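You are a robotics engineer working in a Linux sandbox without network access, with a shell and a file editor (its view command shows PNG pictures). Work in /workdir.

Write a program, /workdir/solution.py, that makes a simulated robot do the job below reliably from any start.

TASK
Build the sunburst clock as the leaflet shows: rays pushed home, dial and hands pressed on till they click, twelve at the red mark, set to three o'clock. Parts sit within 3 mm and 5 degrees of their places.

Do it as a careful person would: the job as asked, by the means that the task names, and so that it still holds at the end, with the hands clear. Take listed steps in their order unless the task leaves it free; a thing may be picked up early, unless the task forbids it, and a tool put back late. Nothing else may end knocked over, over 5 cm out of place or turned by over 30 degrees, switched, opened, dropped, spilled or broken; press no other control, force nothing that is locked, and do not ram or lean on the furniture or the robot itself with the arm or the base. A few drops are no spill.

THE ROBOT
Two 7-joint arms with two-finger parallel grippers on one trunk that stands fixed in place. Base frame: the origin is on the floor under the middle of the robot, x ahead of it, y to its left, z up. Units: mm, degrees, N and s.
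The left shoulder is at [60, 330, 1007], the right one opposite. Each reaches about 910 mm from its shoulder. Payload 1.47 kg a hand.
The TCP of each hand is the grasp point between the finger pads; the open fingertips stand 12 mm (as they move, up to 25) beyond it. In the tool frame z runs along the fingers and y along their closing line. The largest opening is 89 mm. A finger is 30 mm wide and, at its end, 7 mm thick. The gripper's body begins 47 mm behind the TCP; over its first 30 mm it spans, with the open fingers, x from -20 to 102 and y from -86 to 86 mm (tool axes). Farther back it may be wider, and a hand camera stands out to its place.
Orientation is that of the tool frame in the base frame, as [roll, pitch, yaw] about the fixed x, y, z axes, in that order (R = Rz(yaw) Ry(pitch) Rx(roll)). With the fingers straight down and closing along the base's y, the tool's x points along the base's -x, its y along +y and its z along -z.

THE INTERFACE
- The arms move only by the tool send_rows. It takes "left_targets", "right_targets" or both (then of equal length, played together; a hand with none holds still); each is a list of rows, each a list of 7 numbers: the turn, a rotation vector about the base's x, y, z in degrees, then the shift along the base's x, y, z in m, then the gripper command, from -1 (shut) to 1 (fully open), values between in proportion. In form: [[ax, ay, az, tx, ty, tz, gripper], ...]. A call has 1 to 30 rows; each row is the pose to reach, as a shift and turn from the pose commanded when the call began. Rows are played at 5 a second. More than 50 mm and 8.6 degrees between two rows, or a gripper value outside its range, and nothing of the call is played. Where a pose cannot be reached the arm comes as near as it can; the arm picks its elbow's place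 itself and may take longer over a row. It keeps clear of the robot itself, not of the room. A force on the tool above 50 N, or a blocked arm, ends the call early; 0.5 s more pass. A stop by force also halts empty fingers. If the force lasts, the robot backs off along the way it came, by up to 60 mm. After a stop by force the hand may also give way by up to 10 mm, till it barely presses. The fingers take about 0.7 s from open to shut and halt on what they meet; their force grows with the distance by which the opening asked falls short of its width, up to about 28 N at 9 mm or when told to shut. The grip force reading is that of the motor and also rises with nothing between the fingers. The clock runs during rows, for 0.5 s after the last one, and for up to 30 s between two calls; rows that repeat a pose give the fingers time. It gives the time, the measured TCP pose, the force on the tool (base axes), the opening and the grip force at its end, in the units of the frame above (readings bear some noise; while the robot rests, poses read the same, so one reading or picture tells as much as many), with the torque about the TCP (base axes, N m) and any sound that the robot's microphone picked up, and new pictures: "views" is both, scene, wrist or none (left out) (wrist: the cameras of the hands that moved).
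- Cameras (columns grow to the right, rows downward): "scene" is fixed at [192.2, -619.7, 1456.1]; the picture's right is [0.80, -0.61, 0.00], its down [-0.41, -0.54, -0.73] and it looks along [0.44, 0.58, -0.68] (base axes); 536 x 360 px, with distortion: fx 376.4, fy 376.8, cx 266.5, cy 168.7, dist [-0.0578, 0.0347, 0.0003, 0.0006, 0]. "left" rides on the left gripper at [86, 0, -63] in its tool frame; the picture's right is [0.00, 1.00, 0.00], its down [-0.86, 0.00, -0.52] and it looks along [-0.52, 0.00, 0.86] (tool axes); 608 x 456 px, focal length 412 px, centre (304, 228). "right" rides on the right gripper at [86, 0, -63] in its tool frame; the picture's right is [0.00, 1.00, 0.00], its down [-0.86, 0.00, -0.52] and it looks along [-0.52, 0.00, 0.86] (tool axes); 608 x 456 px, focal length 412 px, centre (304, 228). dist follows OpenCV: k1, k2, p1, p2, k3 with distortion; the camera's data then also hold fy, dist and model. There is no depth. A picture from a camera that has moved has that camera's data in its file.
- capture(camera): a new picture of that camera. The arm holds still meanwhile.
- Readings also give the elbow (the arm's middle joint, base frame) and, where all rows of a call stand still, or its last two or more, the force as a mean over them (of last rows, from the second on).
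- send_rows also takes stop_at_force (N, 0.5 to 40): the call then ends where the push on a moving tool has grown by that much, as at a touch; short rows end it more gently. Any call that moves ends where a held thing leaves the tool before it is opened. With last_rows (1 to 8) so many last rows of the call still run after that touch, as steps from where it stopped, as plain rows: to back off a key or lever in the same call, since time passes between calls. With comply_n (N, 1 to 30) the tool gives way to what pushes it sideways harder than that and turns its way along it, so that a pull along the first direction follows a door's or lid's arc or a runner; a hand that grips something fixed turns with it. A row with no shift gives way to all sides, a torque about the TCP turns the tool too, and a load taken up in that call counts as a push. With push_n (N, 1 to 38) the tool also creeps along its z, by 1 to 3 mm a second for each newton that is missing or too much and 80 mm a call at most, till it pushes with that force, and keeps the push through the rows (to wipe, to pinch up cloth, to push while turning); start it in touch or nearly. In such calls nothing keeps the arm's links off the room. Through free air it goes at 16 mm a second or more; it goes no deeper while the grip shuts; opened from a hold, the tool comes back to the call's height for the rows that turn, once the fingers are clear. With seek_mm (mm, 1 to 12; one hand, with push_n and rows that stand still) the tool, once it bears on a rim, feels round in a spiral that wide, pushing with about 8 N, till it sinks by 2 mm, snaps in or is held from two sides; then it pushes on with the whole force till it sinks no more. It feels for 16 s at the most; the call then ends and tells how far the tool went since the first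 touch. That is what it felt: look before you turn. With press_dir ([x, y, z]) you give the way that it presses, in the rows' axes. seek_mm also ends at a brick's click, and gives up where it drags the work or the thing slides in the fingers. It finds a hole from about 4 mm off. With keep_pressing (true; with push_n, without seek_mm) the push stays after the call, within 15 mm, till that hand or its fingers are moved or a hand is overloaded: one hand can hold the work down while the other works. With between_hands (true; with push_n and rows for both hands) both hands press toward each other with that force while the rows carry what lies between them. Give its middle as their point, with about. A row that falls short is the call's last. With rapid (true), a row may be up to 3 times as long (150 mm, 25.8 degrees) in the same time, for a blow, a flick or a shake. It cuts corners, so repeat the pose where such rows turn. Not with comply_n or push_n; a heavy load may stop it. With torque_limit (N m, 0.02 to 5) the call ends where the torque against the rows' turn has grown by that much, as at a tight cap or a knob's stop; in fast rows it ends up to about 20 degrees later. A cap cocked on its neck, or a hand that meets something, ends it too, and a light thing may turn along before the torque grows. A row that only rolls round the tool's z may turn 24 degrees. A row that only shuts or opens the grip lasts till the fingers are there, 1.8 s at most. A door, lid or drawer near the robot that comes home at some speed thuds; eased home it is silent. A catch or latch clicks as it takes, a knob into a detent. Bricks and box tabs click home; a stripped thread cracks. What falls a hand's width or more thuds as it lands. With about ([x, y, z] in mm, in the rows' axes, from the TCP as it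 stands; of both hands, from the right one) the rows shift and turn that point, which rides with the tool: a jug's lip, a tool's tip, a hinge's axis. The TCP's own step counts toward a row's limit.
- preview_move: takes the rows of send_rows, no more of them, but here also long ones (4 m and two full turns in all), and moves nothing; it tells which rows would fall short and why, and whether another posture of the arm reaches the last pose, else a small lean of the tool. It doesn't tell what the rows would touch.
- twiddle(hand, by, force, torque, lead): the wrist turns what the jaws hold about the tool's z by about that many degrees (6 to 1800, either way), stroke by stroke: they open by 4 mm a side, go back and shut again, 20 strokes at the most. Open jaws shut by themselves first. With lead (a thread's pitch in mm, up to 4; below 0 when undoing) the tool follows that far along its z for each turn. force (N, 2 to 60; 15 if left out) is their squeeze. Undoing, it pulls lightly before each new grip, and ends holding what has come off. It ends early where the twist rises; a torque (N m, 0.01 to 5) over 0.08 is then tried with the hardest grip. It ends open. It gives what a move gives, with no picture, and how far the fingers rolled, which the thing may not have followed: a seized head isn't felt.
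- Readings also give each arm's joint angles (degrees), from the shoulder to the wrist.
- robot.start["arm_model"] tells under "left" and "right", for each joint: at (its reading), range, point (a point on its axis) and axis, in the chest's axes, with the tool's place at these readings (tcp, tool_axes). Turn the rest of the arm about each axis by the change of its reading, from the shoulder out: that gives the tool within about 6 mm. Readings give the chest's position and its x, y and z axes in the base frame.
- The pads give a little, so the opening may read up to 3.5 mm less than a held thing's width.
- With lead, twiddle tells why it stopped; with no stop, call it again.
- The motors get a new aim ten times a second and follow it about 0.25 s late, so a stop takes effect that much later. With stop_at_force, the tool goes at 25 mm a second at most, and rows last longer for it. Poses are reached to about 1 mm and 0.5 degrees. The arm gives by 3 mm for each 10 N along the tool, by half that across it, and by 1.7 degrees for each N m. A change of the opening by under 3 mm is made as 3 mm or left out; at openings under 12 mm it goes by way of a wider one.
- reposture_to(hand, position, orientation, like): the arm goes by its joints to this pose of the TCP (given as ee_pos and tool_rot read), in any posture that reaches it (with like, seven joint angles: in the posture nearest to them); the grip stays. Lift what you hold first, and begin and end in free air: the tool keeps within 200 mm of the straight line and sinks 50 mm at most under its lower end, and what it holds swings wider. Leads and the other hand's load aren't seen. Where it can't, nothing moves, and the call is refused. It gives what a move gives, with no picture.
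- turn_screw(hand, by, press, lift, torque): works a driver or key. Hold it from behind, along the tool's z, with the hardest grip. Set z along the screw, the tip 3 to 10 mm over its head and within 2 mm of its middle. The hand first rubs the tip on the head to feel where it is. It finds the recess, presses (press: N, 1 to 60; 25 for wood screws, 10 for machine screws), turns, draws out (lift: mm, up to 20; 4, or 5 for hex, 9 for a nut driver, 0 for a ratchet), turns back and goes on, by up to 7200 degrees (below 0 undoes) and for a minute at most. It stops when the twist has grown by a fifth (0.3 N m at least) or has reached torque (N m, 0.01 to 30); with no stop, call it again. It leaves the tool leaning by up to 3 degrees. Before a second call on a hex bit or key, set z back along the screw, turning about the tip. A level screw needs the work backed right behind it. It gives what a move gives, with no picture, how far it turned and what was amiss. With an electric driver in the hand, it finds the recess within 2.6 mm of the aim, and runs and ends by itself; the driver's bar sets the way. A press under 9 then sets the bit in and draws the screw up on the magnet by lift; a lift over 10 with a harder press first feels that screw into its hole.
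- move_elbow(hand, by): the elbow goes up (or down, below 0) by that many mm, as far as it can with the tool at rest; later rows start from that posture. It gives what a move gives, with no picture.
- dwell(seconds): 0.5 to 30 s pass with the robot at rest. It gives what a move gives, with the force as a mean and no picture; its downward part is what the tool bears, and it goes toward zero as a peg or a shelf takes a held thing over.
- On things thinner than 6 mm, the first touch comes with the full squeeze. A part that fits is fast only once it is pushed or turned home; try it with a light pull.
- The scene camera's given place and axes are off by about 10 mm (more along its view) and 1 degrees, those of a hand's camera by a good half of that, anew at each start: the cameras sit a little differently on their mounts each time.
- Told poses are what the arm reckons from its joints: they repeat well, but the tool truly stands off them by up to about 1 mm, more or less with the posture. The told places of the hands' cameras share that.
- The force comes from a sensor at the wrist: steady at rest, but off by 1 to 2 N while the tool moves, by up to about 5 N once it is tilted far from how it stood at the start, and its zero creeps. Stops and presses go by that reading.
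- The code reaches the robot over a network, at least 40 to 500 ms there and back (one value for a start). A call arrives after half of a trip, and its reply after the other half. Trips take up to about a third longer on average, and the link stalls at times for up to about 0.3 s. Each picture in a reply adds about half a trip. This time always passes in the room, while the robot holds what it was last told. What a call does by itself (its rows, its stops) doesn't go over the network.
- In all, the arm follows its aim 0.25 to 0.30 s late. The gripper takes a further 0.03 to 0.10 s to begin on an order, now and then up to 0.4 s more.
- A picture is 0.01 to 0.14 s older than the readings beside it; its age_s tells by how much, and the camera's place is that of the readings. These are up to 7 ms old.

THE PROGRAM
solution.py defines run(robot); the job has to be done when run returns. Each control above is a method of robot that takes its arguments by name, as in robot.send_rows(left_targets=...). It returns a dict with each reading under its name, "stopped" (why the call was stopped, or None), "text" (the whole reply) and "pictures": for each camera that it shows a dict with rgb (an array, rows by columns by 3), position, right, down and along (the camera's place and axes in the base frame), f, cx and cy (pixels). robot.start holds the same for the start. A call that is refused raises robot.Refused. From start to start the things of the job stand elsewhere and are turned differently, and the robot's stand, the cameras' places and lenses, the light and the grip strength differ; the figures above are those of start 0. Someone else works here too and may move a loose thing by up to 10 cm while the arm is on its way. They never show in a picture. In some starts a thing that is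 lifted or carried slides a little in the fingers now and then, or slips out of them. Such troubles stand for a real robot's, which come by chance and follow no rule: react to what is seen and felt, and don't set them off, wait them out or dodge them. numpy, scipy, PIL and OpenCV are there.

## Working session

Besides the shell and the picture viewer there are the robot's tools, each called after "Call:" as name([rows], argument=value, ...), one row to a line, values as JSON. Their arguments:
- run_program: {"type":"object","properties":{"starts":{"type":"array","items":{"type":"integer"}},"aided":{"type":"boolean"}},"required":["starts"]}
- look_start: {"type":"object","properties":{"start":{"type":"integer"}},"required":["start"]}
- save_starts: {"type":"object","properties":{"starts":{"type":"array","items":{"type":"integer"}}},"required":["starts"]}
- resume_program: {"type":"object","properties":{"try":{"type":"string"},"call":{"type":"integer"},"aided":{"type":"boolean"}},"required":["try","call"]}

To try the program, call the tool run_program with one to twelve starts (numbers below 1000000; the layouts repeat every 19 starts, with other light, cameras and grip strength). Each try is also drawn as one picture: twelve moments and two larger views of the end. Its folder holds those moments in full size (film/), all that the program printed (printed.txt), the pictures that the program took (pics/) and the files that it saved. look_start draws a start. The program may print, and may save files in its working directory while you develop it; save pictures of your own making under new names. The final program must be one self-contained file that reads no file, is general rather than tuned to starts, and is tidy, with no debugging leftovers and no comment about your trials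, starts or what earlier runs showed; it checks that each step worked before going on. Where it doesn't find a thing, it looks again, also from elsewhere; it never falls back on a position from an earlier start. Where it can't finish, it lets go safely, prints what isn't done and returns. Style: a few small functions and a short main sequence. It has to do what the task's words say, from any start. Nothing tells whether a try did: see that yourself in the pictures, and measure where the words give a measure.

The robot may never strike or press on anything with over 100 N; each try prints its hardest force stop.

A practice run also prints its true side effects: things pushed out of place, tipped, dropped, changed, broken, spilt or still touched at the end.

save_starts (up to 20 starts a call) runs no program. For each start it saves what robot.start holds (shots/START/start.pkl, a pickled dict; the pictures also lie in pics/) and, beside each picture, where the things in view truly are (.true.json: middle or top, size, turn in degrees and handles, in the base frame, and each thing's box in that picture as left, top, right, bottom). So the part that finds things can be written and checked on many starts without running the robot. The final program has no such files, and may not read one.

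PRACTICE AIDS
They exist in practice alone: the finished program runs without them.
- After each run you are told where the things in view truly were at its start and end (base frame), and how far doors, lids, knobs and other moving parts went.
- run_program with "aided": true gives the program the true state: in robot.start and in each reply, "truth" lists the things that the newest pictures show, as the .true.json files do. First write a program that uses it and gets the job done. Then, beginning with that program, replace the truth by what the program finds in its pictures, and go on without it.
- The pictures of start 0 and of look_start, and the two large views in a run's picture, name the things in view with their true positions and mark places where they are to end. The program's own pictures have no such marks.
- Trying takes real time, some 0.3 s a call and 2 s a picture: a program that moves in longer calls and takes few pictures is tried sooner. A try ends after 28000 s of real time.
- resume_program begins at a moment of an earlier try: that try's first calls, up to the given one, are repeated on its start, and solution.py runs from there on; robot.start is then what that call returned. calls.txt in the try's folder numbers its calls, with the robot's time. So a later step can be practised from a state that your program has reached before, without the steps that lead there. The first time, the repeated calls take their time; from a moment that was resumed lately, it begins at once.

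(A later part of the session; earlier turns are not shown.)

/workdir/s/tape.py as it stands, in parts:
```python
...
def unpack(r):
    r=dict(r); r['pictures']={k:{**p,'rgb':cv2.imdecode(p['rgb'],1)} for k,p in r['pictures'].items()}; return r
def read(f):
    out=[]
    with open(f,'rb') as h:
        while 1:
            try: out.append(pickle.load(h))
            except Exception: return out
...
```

```bash
cd /workdir/s; grep -n -A1 -B3 "missed" ../runs/028_start17/log.txt | cut -c1-150 | head -60; python t16.py 028_start15 129 134; python t16.py 028_start11 174 179; cat t16.py
```

```text
113-  192 find walnut ray  <[636.8 204.1 742.6] h2.7 t[ 0.1 -2. ] s0.77> err [0.8 0.4 8.6] 0.7
114-    194 see walnut ray <[635.6 204.  735.4] h2.2 t[ 0.3 -0.6] s0.88> moved [-1.5 -0.1 -7.1] err [-0.4  0.3  1.4] 0.2
115-    195 ! stopped in row 17 (left hand): the force on the tool changed by as much as   
116:Trying again: the fingers missed the walnut ray
117-    198 force [ 0.   0.8 -0.5] tcp [635.5 204.1 763.2] | other [-0.4  0.1 -0.5] [ 590.5 -449.5  949.7]
--
124-  208 find walnut ray  <[636.9 202.7 742.5] h2.4 t[ 0.1 -1.6] s0.79> err [ 0.9 -0.1  8.5] 0.4
125-    210 see walnut ray <[635.7 202.4 734.7] h2.3 t[ 0.3 -0.1] s0.89> moved [-1.4 -0.3 -7.8] err [-0.3 -0.4  0.7] 0.3
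126-    211 ! stopped in row 16 (left hand): the force on the tool changed by as much as   
127:Trying again: the fingers missed the walnut ray
128-    214 force [ 0.2  0.8 -0.8] tcp [635.2 202.7 763.2] | other [-0.6  0.6 -0.5] [ 590.5 -449.6  949.7]
--
135-  224 find walnut ray  <[636.8 200.1 742.5] h2.6 t[ 0.1 -2. ] s0.79> err [ 0.8 -0.6  8.5] 0.6
136-    226 see walnut ray <[636.  200.3 735.1] h2.2 t[ 0.2 -0.4] s0.90> moved [-1.   0.2 -7.4] err [ 0.  -0.5  1.1] 0.2
137-    227 ! stopped in row 16 (left hand): the force on the tool changed by as much as   
138:Trying again: the fingers missed the walnut ray
139-    230 force [ 0.1  0.3 -0.6] tcp [635.9 199.3 763.6] | other [-0.8  0.8 -0.8] [ 590.5 -449.5  949.7]
--
146-  240 find walnut ray  <[637.1 200.7 743.1] h2.5 t[ 0.1 -1.6] s0.78> err [ 1.1 -0.   9.1] 0.5
147-    242 see walnut ray <[636.  200.3 735. ] h2.3 t[ 0.2 -0.4] s0.90> moved [-1.4 -0.4 -8.1] err [-0.1 -0.4  1. ] 0.3
148-    243 ! stopped in row 17 (left hand): the force on the tool changed by as much as   
149:Trying again: the fingers missed the walnut ray
150-    246 force [-0.2  1.2 -0.4] tcp [635.5 200.2 763.4] | other [-0.7  0.8 -0.9] [ 590.5 -449.5  949.7]
--
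157-  256 find walnut ray  <[637.3 198.1 743. ] h2.5 t[ 0.1 -1.6] s0.80> err [0.3 0.3 9. ] 0.5
158-    258 see walnut ray <[636.8 197.8 734.8] h2.3 t[-0.1  0.3] s0.92> moved [-0.8 -0.3 -8.2] err [-0.2  0.   0.8] 0.3
159-    259 ! stopped in row 15 (left hand): the force on the tool changed by as much as   
160:Trying again: the fingers missed the walnut ray
161-    262 force [-0.5  1.  -0.8] tcp [636.9 197.5 763.2] | other [-0.3  0.4 -0.8] [ 590.6 -449.5  949.7]
--
168-  272 find walnut ray  <[637.2 200.2 742.3] h2.8 t[ 0.1 -2.1] s0.79> err [ 0.2 -0.5  8.3] 0.8
169-    274 see walnut ray <[636.9 200.  734.6] h2.2 t[-0.2  0.5] s0.91> moved [-0.7 -0.2 -7.7] err [-0.2 -0.7  0.6] 0.2
170-    275 ! stopped in row 16 (left hand): the force on the tool changed by as much as   
171:Trying again: the fingers missed the walnut ray
172-    278 force [-0.4  0.9  0.2] tcp [637.3 200.3 763.1] | other [-0.5  0.4 -1.2] [ 590.5 -449.6  949.8]
--
179-  288 find walnut ray  <[637.  201.7 742.7] h2.3 t[ 0.1 -1.7] s0.78> err [0.  0.  8.7] 0.3
180-    290 see walnut ray <[636.2 201.7 735.2] h2.1 t[ 0.  -0.5] s0.89> moved [-1.   0.  -7.4] err [-0.8  0.1  1.2] 0.1
181-    291 ! stopped in row 16 (left hand): the force on the tool changed by as much as   
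182:Trying again: the fingers missed the walnut ray
183-    294 force [-0.2  0.6 -0.5] tcp [636.6 201.3 763.1] | other [-0.9  0.5 -1.1] [ 590.5 -449.6  949.8]
--
190-  304 find walnut ray  <[636.4 199.2 742.8] h2.1 t[ 0.2 -1.9] s0.79> err [ 0.4 -0.5  8.8] 0.1
191-    306 see walnut ray <[635.3 199.4 734.8] h2.4 t[-0.2 -0.3] s0.89> moved [-1.4  0.2 -7.9] err [-0.8 -0.3  0.8] 0.4
192-    307 ! stopped in row 16 (left hand): the force on the tool changed by as much as   
193:Trying again: the fingers missed the walnut ray
194-    310 force [-0.6  0.5 -0.9] tcp [635.7 199.5 763.5] | other [-0.7  0.7 -1. ] [ 590.5 -449.6  949.8]
129 l 1 [0. 0. 0.] [0. 0. 0.] view > [663.6  11.5 885.1] [-179.6    0.    60.1] [-0.4  0.2 -0.2] 88.8 79 
130 l 3 [-0.2 -0.3 -0.8] [  -0.1    1.1 -103. ] > [663.4  12.7 781.1] [-180.     0.    59.4] [-0.6  0.1 -0.3] 36.1 77 
131 l 10 [-0.  -0.  -0.1] [  0.1  -0.1 -24. ] stop > [663.7  12.7 757.9] [179.9   0.   59.4] [-0.6  0.   0.1] 36.1 76 
132 l 1 [0. 0. 0.] [0. 0. 0.] > [663.8  12.7 758.1] [179.9   0.   59.1] [-0.5 -0.1  0.2] 0.0 76 
133 l 2 [0. 0. 0.] [0. 0. 0.] > [663.8  12.7 758. ] [179.9   0.   59.1] [-0.6  0.   0.2] 0.0 76 
134 l 1 [0. 0. 0.] [0. 0. 0.] > [663.8  12.7 758. ] [179.9   0.   59.1] [-0.4 -0.1  0.1] 14.0 76 
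174 l 1 [0. 0. 0.] [0. 0. 0.] view > [672.3   4.6 885. ] [-179.9    0.2   54.6] [-0.3  0.   0.2] 88.9 78 
175 l 3 [ 0.1 -0.2  0.1] [   0.     1.6 -102.8] > [672.7   6.4 782. ] [179.9   0.2  54.6] [-0.3  0.2  0.1] 36.1 76 
176 l 11 [ 0.2 -0.   0.1] [ -0.4  -0.2 -24.8] stop > [671.8   5.8 757.5] [-180.    -0.3   54.6] [-0.3 -0.2  0.2] 36.1 76 
177 l 1 [0. 0. 0.] [0. 0. 0.] > [671.7   5.8 757.5] [-180.    -0.3   54.6] [-0.3  0.   0.2] 0.0 76 
178 l 2 [0. 0. 0.] [0. 0. 0.] > [671.7   5.8 757.5] [-180.    -0.3   54.6] [-0.1  0.   0.2] 0.0 76 
179 l 1 [0. 0. 0.] [0. 0. 0.] > [671.7   5.8 757.5] [-180.    -0.3   54.6] [-0.4 -0.1 -0.2] 14.1 76 
import tape,sys,glob,numpy as np
np.set_printoptions(precision=1,suppress=True,linewidth=200)
t=tape.read(sorted(glob.glob(f'/workdir/runs/{sys.argv[1]}*'))[-1]+'/tape.pkl')
for n in range(int(sys.argv[2]),int(sys.argv[3])+1):
    e=t[n]; r=e[2]; h='left' if 'left_targets' in e[1] else 'right'
    rows=np.array(e[1].get(h+'_targets',[[0]*7])); 
    print(n,h[0],len(rows),rows[-1,:3],rows[-1,3:6]*1000,*[k[:4] for k in e[1] if 'targets' not in k],'>',np.array(r[h+'_ee_pos']),np.array(r[h+'_tool_rot']),np.array(r[h+'_wrist_force']),r[h+'_finger_gap'],round(r[h+'_joint angles'][6]),(r['stopped'] or '')[15:70])
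```

```bash
cd /workdir/s; sed -n 92,112p ../runs/028_start17/log.txt | cut -c1-170; echo; sed -n 83,125p ../runs/028_start15/log.txt | cut -c1-170; python rp.py 028_start15 129 147 149; ls ../runs/028_start15 ../runs/028_start15/film | head -30
```

```text
    162 see drum <[600.1   0.1 754.3] h-105.0 t[-0.  0.] s0.98> moved [-0.7 -0.3 -0.1] err [-0.1  0.1  0.3] -0.0
  165 close_on left drum gap 9.6 off [ 0.3 -0.3  0.3] tilt [-17.9  -9.4] j [ 17  35  13 107  10  22 -44]
    170 reposture left [ 560.    -0.2 1025.8] [ 78   9 -42 109 -19  41  50] > [ 46   7  -8 108 -27  43  55] [0.  0.8 0.1]
  171 find drum  <[600.3  -0.  751.8] h-45.1 t[-0. -0.] s0.97> err [-0.5 -0.5 -2.2] -0.1
    171 see drum <[600.3   0.  754.4] h-45.1 t[ 0. -0.] s0.97> moved [-0.   0.  -0.1] err [-0.5 -0.5  0.4] -0.1
  171 inspect 180:-1.0 240:-0.8 | true 180:0.8 240:0.2
  171 inspect  | true 
171 fit_ray  left walnut ray 120
171 fetch_ray  left walnut ray 120
  175 find walnut ray  <[654.5 308.3 751. ] h-96.1 t[-0.7 -0. ] s0.90> err [ 0.6 -0.3 -1. ] -0.1
    177 see walnut ray <[655.  307.7 753. ] h-96.0 t[ 0.7 -0.4] s0.88> moved [0.6 0.6 2. ] err [1.2 0.3 1. ] 0.0
  179 close_on left walnut ray gap 24.1 off [ 0.   0.3 -0.4] tilt [ 0.6 -0.3] j [  5  38  -3  97   2  45 -95]
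    181 ! stopped in row 14 (left hand): the held thing left the tool; the commanded  thud 
Trying again: the left hand did not get where it was sent
    182 force [ 0.   0.7 -0.4] tcp [642.2 192.8 820.8] | other [-0.5  0.5 -0.5] [ 590.5 -449.5  949.7]
  188 find drum  <[600.4   0.3 752. ] h-45.0 t[0. 0.] s0.98> err [-0.6 -0.2 -2. ] 0.0
    188 see drum <[600.5   0.4 754.4] h-45.0 t[ 0. -0.] s0.98> moved [ 0.   0.  -0.1] err [-0.6 -0.1  0.4] -0.0
  188 inspect 180:-0.6 240:-0.8 | true 180:0.8 240:0.2
  188 inspect  | true 
188 fit_ray  left walnut ray 120
188 fetch_ray  left walnut ray 120

    158 see drum <[ 596.9 -103.9  754.4] h-120.3 t[0. 0.] s0.97> moved [ 0.  -0.  -0.1] err [-0.5  0.7  0.4] -0.3
  158 inspect 240:-0.4 | true 240:-0.3
  158 inspect  | true 
158 fit_ray  left walnut ray 180
158 fetch_ray  left walnut ray 180
  162 find walnut ray  <[750.8 -14.9 745. ] h72.7 t[ 1.  -0.3] s0.74> err [ 0.8  0.1 11. ] -0.3
    164 see walnut ray <[750.8 -15.4 735.2] h72.5 t[-0.5  0.2] s0.90> moved [-0.7 -0.1 -9.8] err [ 0.2 -0.1  1.2] -0.5
Trying again: the fingers missed the walnut ray
    167 force [-0.4 -0.5  2.3] tcp [745.6 -14.  762.9] | other [-0.6  0.2  0.3] [ 590.  -449.7  949.9]
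  173 find drum  <[ 596.6 -103.8  752.4] h-120.2 t[0. 0.] s0.97> err [-0.5  0.4 -1.6] -0.2
    173 see drum <[ 596.6 -103.8  754.4] h-120.2 t[0. 0.] s0.97> moved [ 0.  -0.  -0.1] err [-0.5  0.4  0.4] -0.2
  173 inspect 240:-0.4 | true 240:-0.3
  173 inspect  | true 
173 fit_ray  left walnut ray 180
173 fetch_ray  left walnut ray 180
  177 find walnut ray  <[762.  -17.5 745. ] h81.0 t[ 0.9 -0.1] s0.72> err [ 1.5 -0.1 11. ] 0.0
    179 see walnut ray <[761.8 -18.  735.2] h80.8 t[-0.3  1.3] s0.89> moved [-0.8  0.1 -9.8] err [0.9 0.1 1.2] -0.2
Trying again: the fingers missed the walnut ray
    182 force [-0.7  0.2  0.1] tcp [755.7 -17.2 763.9] | other [-0.3  0.   0.1] [ 589.9 -449.6  949.8]
  188 find drum  <[ 597.2 -104.1  752.5] h-120.4 t[0. 0.] s0.98> err [-0.5  1.1 -1.5] -0.4
    188 see drum <[ 597.1 -104.1  754.4] h-120.3 t[0. 0.] s0.97> moved [ 0.  -0.  -0.1] err [-0.5  1.   0.4] -0.3
  188 inspect 240:-0.5 | true 240:-0.3
  188 inspect  | true 
188 fit_ray  left walnut ray 180
188 fetch_ray  left walnut ray 180
  192 find walnut ray  <[774.9 -19.1 744. ] h87.1 t[ 1.2 -0. ] s0.74> err [ 0.9 -0.3 10. ] 0.1
    194 see walnut ray <[774.7 -19.9 735.1] h86.9 t[0.2 0.5] s0.88> moved [-1.   0.2 -8.9] err [ 0.1 -0.1  1.1] -0.1
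Trying again: the fingers missed the walnut ray
    197 force [-0.7  0.1  0.4] tcp [767.6 -20.4 765. ] | other [ 0.1 -0.1  0.2] [ 589.9 -449.6  949.8]
  203 find drum  <[ 596.8 -103.8  752.6] h-120.2 t[0. 0.] s0.97> err [-0.6  0.6 -1.4] -0.2
    203 see drum <[ 596.8 -103.8  754.4] h-120.2 t[0. 0.] s0.97> moved [ 0.  -0.  -0.1] err [-0.6  0.6  0.4] -0.2
  203 inspect 240:-0.4 | true 240:-0.3
  203 inspect  | true 
203 fit_ray  left walnut ray 180
203 fetch_ray  left walnut ray 180
  207 find walnut ray  <[788.6 -19.5 744.2] h92.1 t[1.1 0.1] s0.72> err [ 1.5 -0.3 10.2] 0.1
    209 see walnut ray <[788.3 -20.4 735.2] h91.9 t[0.  0.8] s0.87> moved [-1.1  0.3 -8.9] err [ 0.5 -0.   1.2] -0.1
Trying again: the fingers missed the walnut ray
    212 force [-0.8  0.3 -0.3] tcp [780.4 -20.5 766.3] | other [ 0.2 -0.3  0. ] [ 589.9 -449.6  949.8]
  218 find drum  <[ 596.7 -103.9  752.6] h-120.2 t[0. 0.] s0.98> err [-0.5  0.6 -1.4] -0.2
    218 see drum <[ 596.7 -103.9  754.4] h-120.2 t[0. 0.] s0.97> moved [ 0.  -0.  -0.1] err [-0.4  0.5  0.4] -0.2
  218 inspect 240:-0.3 | true 240:-0.3
  218 inspect  | true 
../runs/028_start15:
all.txt
calls.txt
film
film.png
log.txt
pics
printed.txt
solution.py
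tape.pkl

../runs/028_start15/film:
00_0s.png
01_43s.png
02_80s.png
03_115s.png
04_170s.png
05_244s.png
06_345s.png
07_478s.png
08_657s.png
09_775s.png
10_905s.png
11_1021s.png
```

View /workdir/w/a.png

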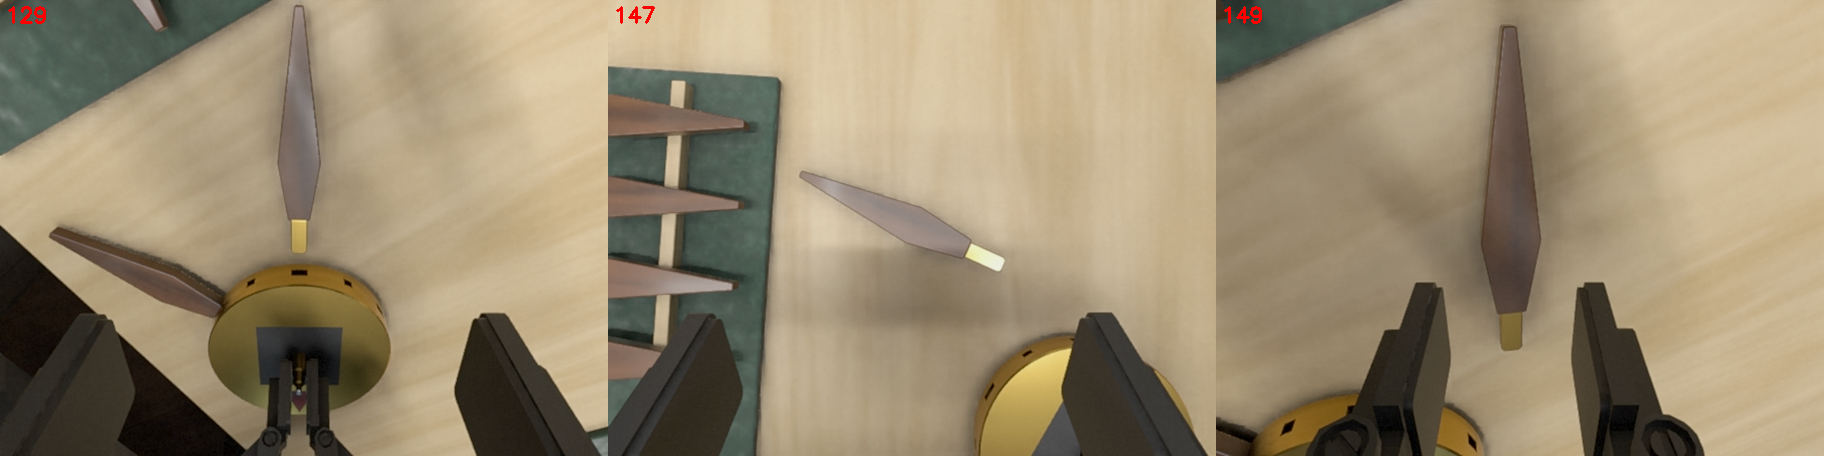

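```bash
cd /workdir/s; grep -n -B6 -A3 "REFUSED" ../runs/028_start15/log.txt | cut -c1-170|head -14; echo; grep -n -B5 -A1 "minute hand is not" ../runs/028_start8/log.txt | cut -c1-170; tail -32 ../runs/028_start8/log.txt | grep -v " pr \| force " | cut -c1-170
```

```text
258-  445 inspect 0:-0.1 60:0.2 120:0.5 180:-0.4 240:-0.6 | true 0:0.2 60:0.0 120:-0.3 180:0.7 240:1.0
259-  445 inspect  | true 
260-445 fit_ray  left walnut ray 300
261-445 fetch_ray  left walnut ray 300
262-  449 find walnut ray  <[808.8 -17.6 745. ] h98.7 t[1.2 0.2] s0.74> err [ 1.3  0.1 11. ] 0.7
263-    451 see walnut ray <[809.  -18.3 736.2] h98.8 t[ 0.5 -0.6] s0.87> moved [-0.8 -0.1 -8.8] err [0.7 0.1 2.2] 0.8
264:    452 REFUSED send_rows row 1 steps farther than a row can; nothing moved
265-Trying again: row 1 steps farther than a row can; nothing moved
266-  456 find drum  <[ 596.9 -103.5  752.8] h120.6 t[-0.  0.] s0.98> err [-0.  -1.1 -1.2] -0.4
267-    456 see drum <[ 596.9 -103.5  754.4] h120.6 t[-0.  0.] s0.97> moved [-0.   0.  -0.1] err [-0.  -1.   0.4] -0.4

493-    851 pr [-0.6  0.5  1.1] [602.8  37.8 804.6] 14.0
494-853 fit_hand  minute hand
495-  856 find dial  <[600.   37.8 754.8] h137.6 t[0.1 0.1] s0.93> err [-0.8  0.9 -3.2] -0.4
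496-    856 see dial <[600.1  37.8 758.8] h137.7 t[ 0. -0.] s0.94> moved [-0.  -0.  -0.1] err [-0.8  0.8  0.8] -0.3
497-    858 see minute hand <[599.7  37.3 777.4] h130.6 t[ 0. -0.] s0.41> moved [-0.2  0.6 -0. ] err [-1.2  1.6  0.4] -6.4
498:Trying again: the minute hand is not where it was
499-861 fit_hand  minute hand
500-  863 find dial  <[599.5  38.3 755. ] h137.6 t[-0.  0.] s0.93> err [-0.1  0.8 -3. ] -0.4
501-    863 see dial <[599.6  38.3 758.8] h137.6 t[-0. -0.] s0.94> moved [-0.  -0.  -0.1] err [-0.1  0.8  0.8] -0.4
502-    865 see minute hand <[599.3  37.7 777.4] h131.6 t[0. 0.] s0.45> moved [-0.3  0.5  0. ] err [-0.6  1.5  0.4] -5.4
503:Trying again: the minute hand is not where it was
504-868 fit_hand  minute hand
505-  870 find dial  <[599.8  38.1 755. ] h137.7 t[-0. -0.] s0.93> err [-0.5  0.8 -3. ] -0.3
506-    870 see dial <[599.8  38.1 758.8] h137.7 t[ 0. -0.] s0.92> moved [-0.   0.  -0.1] err [-0.5  0.8  0.8] -0.3
507-    872 see minute hand <[599.9  38.  777.4] h77.4 t[-0.  0.] s0.38> moved [-0.  -0.1 -0. ] err [-0.9  0.9  0.4] -59.6
508:Trying again: the minute hand is not where it was
509-875 fit_hand  minute hand
--
528-  900 inspect 0:-0.2 60:-0.9 120:1.1 180:-0.1 240:-0.3 300:0.6 | true 0:0.2 60:0.6 120:0.7 180:0.8 240:0.3 300:-0.0
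529-  900 inspect 30:1.7 90:0.6 150:0.6 210:0.0 270:0.6 330:2.0 | true 30:1.3 90:0.1 150:0.9 210:0.6 270:0.8 330:1.9
530-    902 see hour hand <[598.4  37.8 769.4] h46.6 t[0. 0.] s0.87> moved [ 0. -0.  0.] err [-1.1 -0.1  0.4] 0.6
531-902 set_right  left hour hand <[598.4  37.8 769.4] h46.6 t[0. 0.] s0.87>
532-    904 see minute hand <[598.3  37.5 777.4] h76.5 t[-0. -0.] s0.38> moved [-0.3 -0.   0. ] err [-0.8  1.3  0.4] -59.5
533:Trying again: the minute hand is not where it was
534-  909 find dial  <[598.2  37.7 755. ] h136.9 t[ 0. -0.] s0.93> err [-0.3  1.4 -3. ] -0.1
882 nudge_ray  brass rod 270 4.1
  886 close_on left brass rod gap 12.0 off [-0.3 -0.4 -0.1] tilt [ 0.2 -0.2] j [ 13  49  10  80 -10  52  72]
  891 find dial  <[599.8  38.  755. ] h137.7 t[-0.   0.2] s0.93> err [-0.5  0.8 -3. ] -0.3
    891 see dial <[599.9  38.  758.8] h137.7 t[ 0. -0.] s0.94> moved [-0.  -0.  -0.1] err [-0.5  0.8  0.8] -0.3
  891 inspect 0:-0.3 60:-0.7 120:1.0 180:-0.0 240:-0.2 300:0.4 | true 0:0.2 60:-0.3 120:-0.5 180:0.2 240:0.9 300:0.7
  891 inspect 30:1.6 90:0.5 150:0.7 210:2.4 270:-0.1 330:2.0 | true 30:1.1 90:0.1 150:-0.1 210:2.9 270:0.8 330:1.9
891 nudge_ray  brass rod 210 2.4
  895 close_on left brass rod gap 12.0 off [ 0.3 -0.4 -0.3] tilt [-0.1 -0.1] j [ 20  69  16  45 -16  68  19]
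  900 find dial  <[598.3  37.8 755. ] h136.9 t[0.1 0.2] s0.93> err [-0.3  1.3 -3. ] -0.1
    900 see dial <[598.4  37.8 758.8] h136.9 t[ 0. -0.] s0.94> moved [-0.  -0.  -0.1] err [-0.4  1.3  0.8] -0.1
  900 inspect 0:-0.2 60:-0.9 120:1.1 180:-0.1 240:-0.3 300:0.6 | true 0:0.2 60:0.6 120:0.7 180:0.8 240:0.3 300:-0.0
  900 inspect 30:1.7 90:0.6 150:0.6 210:0.0 270:0.6 330:2.0 | true 30:1.3 90:0.1 150:0.9 210:0.6 270:0.8 330:1.9
    902 see hour hand <[598.4  37.8 769.4] h46.6 t[0. 0.] s0.87> moved [ 0. -0.  0.] err [-1.1 -0.1  0.4] 0.6
902 set_right  left hour hand <[598.4  37.8 769.4] h46.6 t[0. 0.] s0.87>
    904 see minute hand <[598.3  37.5 777.4] h76.5 t[-0. -0.] s0.38> moved [-0.3 -0.   0. ] err [-0.8  1.3  0.4] -59.5
Trying again: the minute hand is not where it was
  909 find dial  <[598.2  37.7 755. ] h136.9 t[ 0. -0.] s0.93> err [-0.3  1.4 -3. ] -0.1
    909 see dial <[598.2  37.7 758.8] h137.0 t[ 0. -0.] s0.94> moved [-0.  -0.  -0.1] err [-0.3  1.4  0.8] -0.0
  909 inspect 0:-0.3 60:-1.0 120:0.9 180:-0.2 240:-0.3 300:0.5 | true 0:0.2 60:0.6 120:0.7 180:0.8 240:0.3 300:-0.0
  909 inspect 30:1.6 90:0.4 150:0.6 210:-0.1 270:0.7 330:2.1 | true 30:1.3 90:0.1 150:0.9 210:0.6 270:0.8 330:1.9
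909 nudge_ray  brass rod 330 2.1
  913 close_on left brass rod gap 12.3 off [0.3 0.4 0.5] tilt [-0.1  0.1] j [ -4  34  26 110 -22  41 -38]
  918 find dial  <[598.3  37.9 755.1] h137.2 t[ 0. -0.] s0.93> err [-0.2  1.2 -2.9] 0.2
    918 see dial <[598.3  37.9 758.8] h137.2 t[-0. -0.] s0.94> moved [-0.  -0.  -0.1] err [-0.2  1.2  0.8] 0.2
  918 inspect 0:-0.2 60:-0.7 120:0.9 180:-0.1 240:-0.1 300:0.6 | true 0:0.2 60:0.6 120:0.7 180:0.8 240:0.3 300:-0.0
  918 inspect 30:1.7 90:0.5 150:0.5 210:0.2 270:1.0 330:0.0 | true 30:2.1 90:0.8 150:0.9 210:0.6 270:0.8 330:-0.4
    920 see hour hand <[598.4  38.  769.4] h46.7 t[-0.  0.] s0.88> moved [0.1 0.  0. ] err [-0.3 -0.4  0.4] -0.3
920 set_right  left hour hand <[598.4  38.  769.4] h46.7 t[-0.  0.] s0.88>
    922 see minute hand <[598.5  37.9 777.4] h136.6 t[0. 0.] s0.75> moved [-0.1 -0.   0. ] err [0.1 0.6 0.4] -0.4
922 set_right  left minute hand <[598.5  37.9 777.4] h136.6 t[0. 0.] s0.75>
The clock is built.
calls 925 cpu 112
```

```bash
cd /workdir/s; python rp.py 028_start8 858 872 904 922; python - <<'E'
import tape,glob,cv2,numpy as np
t=tape.read('/workdir/runs/028_start8/tape.pkl')
ims=[]
for n in (858,872,904,922):
    r=tape.unpack(t[n][2]); im=r['pictures']['left']['rgb']; ims.append(cv2.resize(im[108:348,184:424],None,fx=2,fy=2,interpolation=cv2.INTER_CUBIC))
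cv2.imwrite('/workdir/w/a.png',np.hstack(ims)[...,::-1])
E
```

```text
(no output)
```

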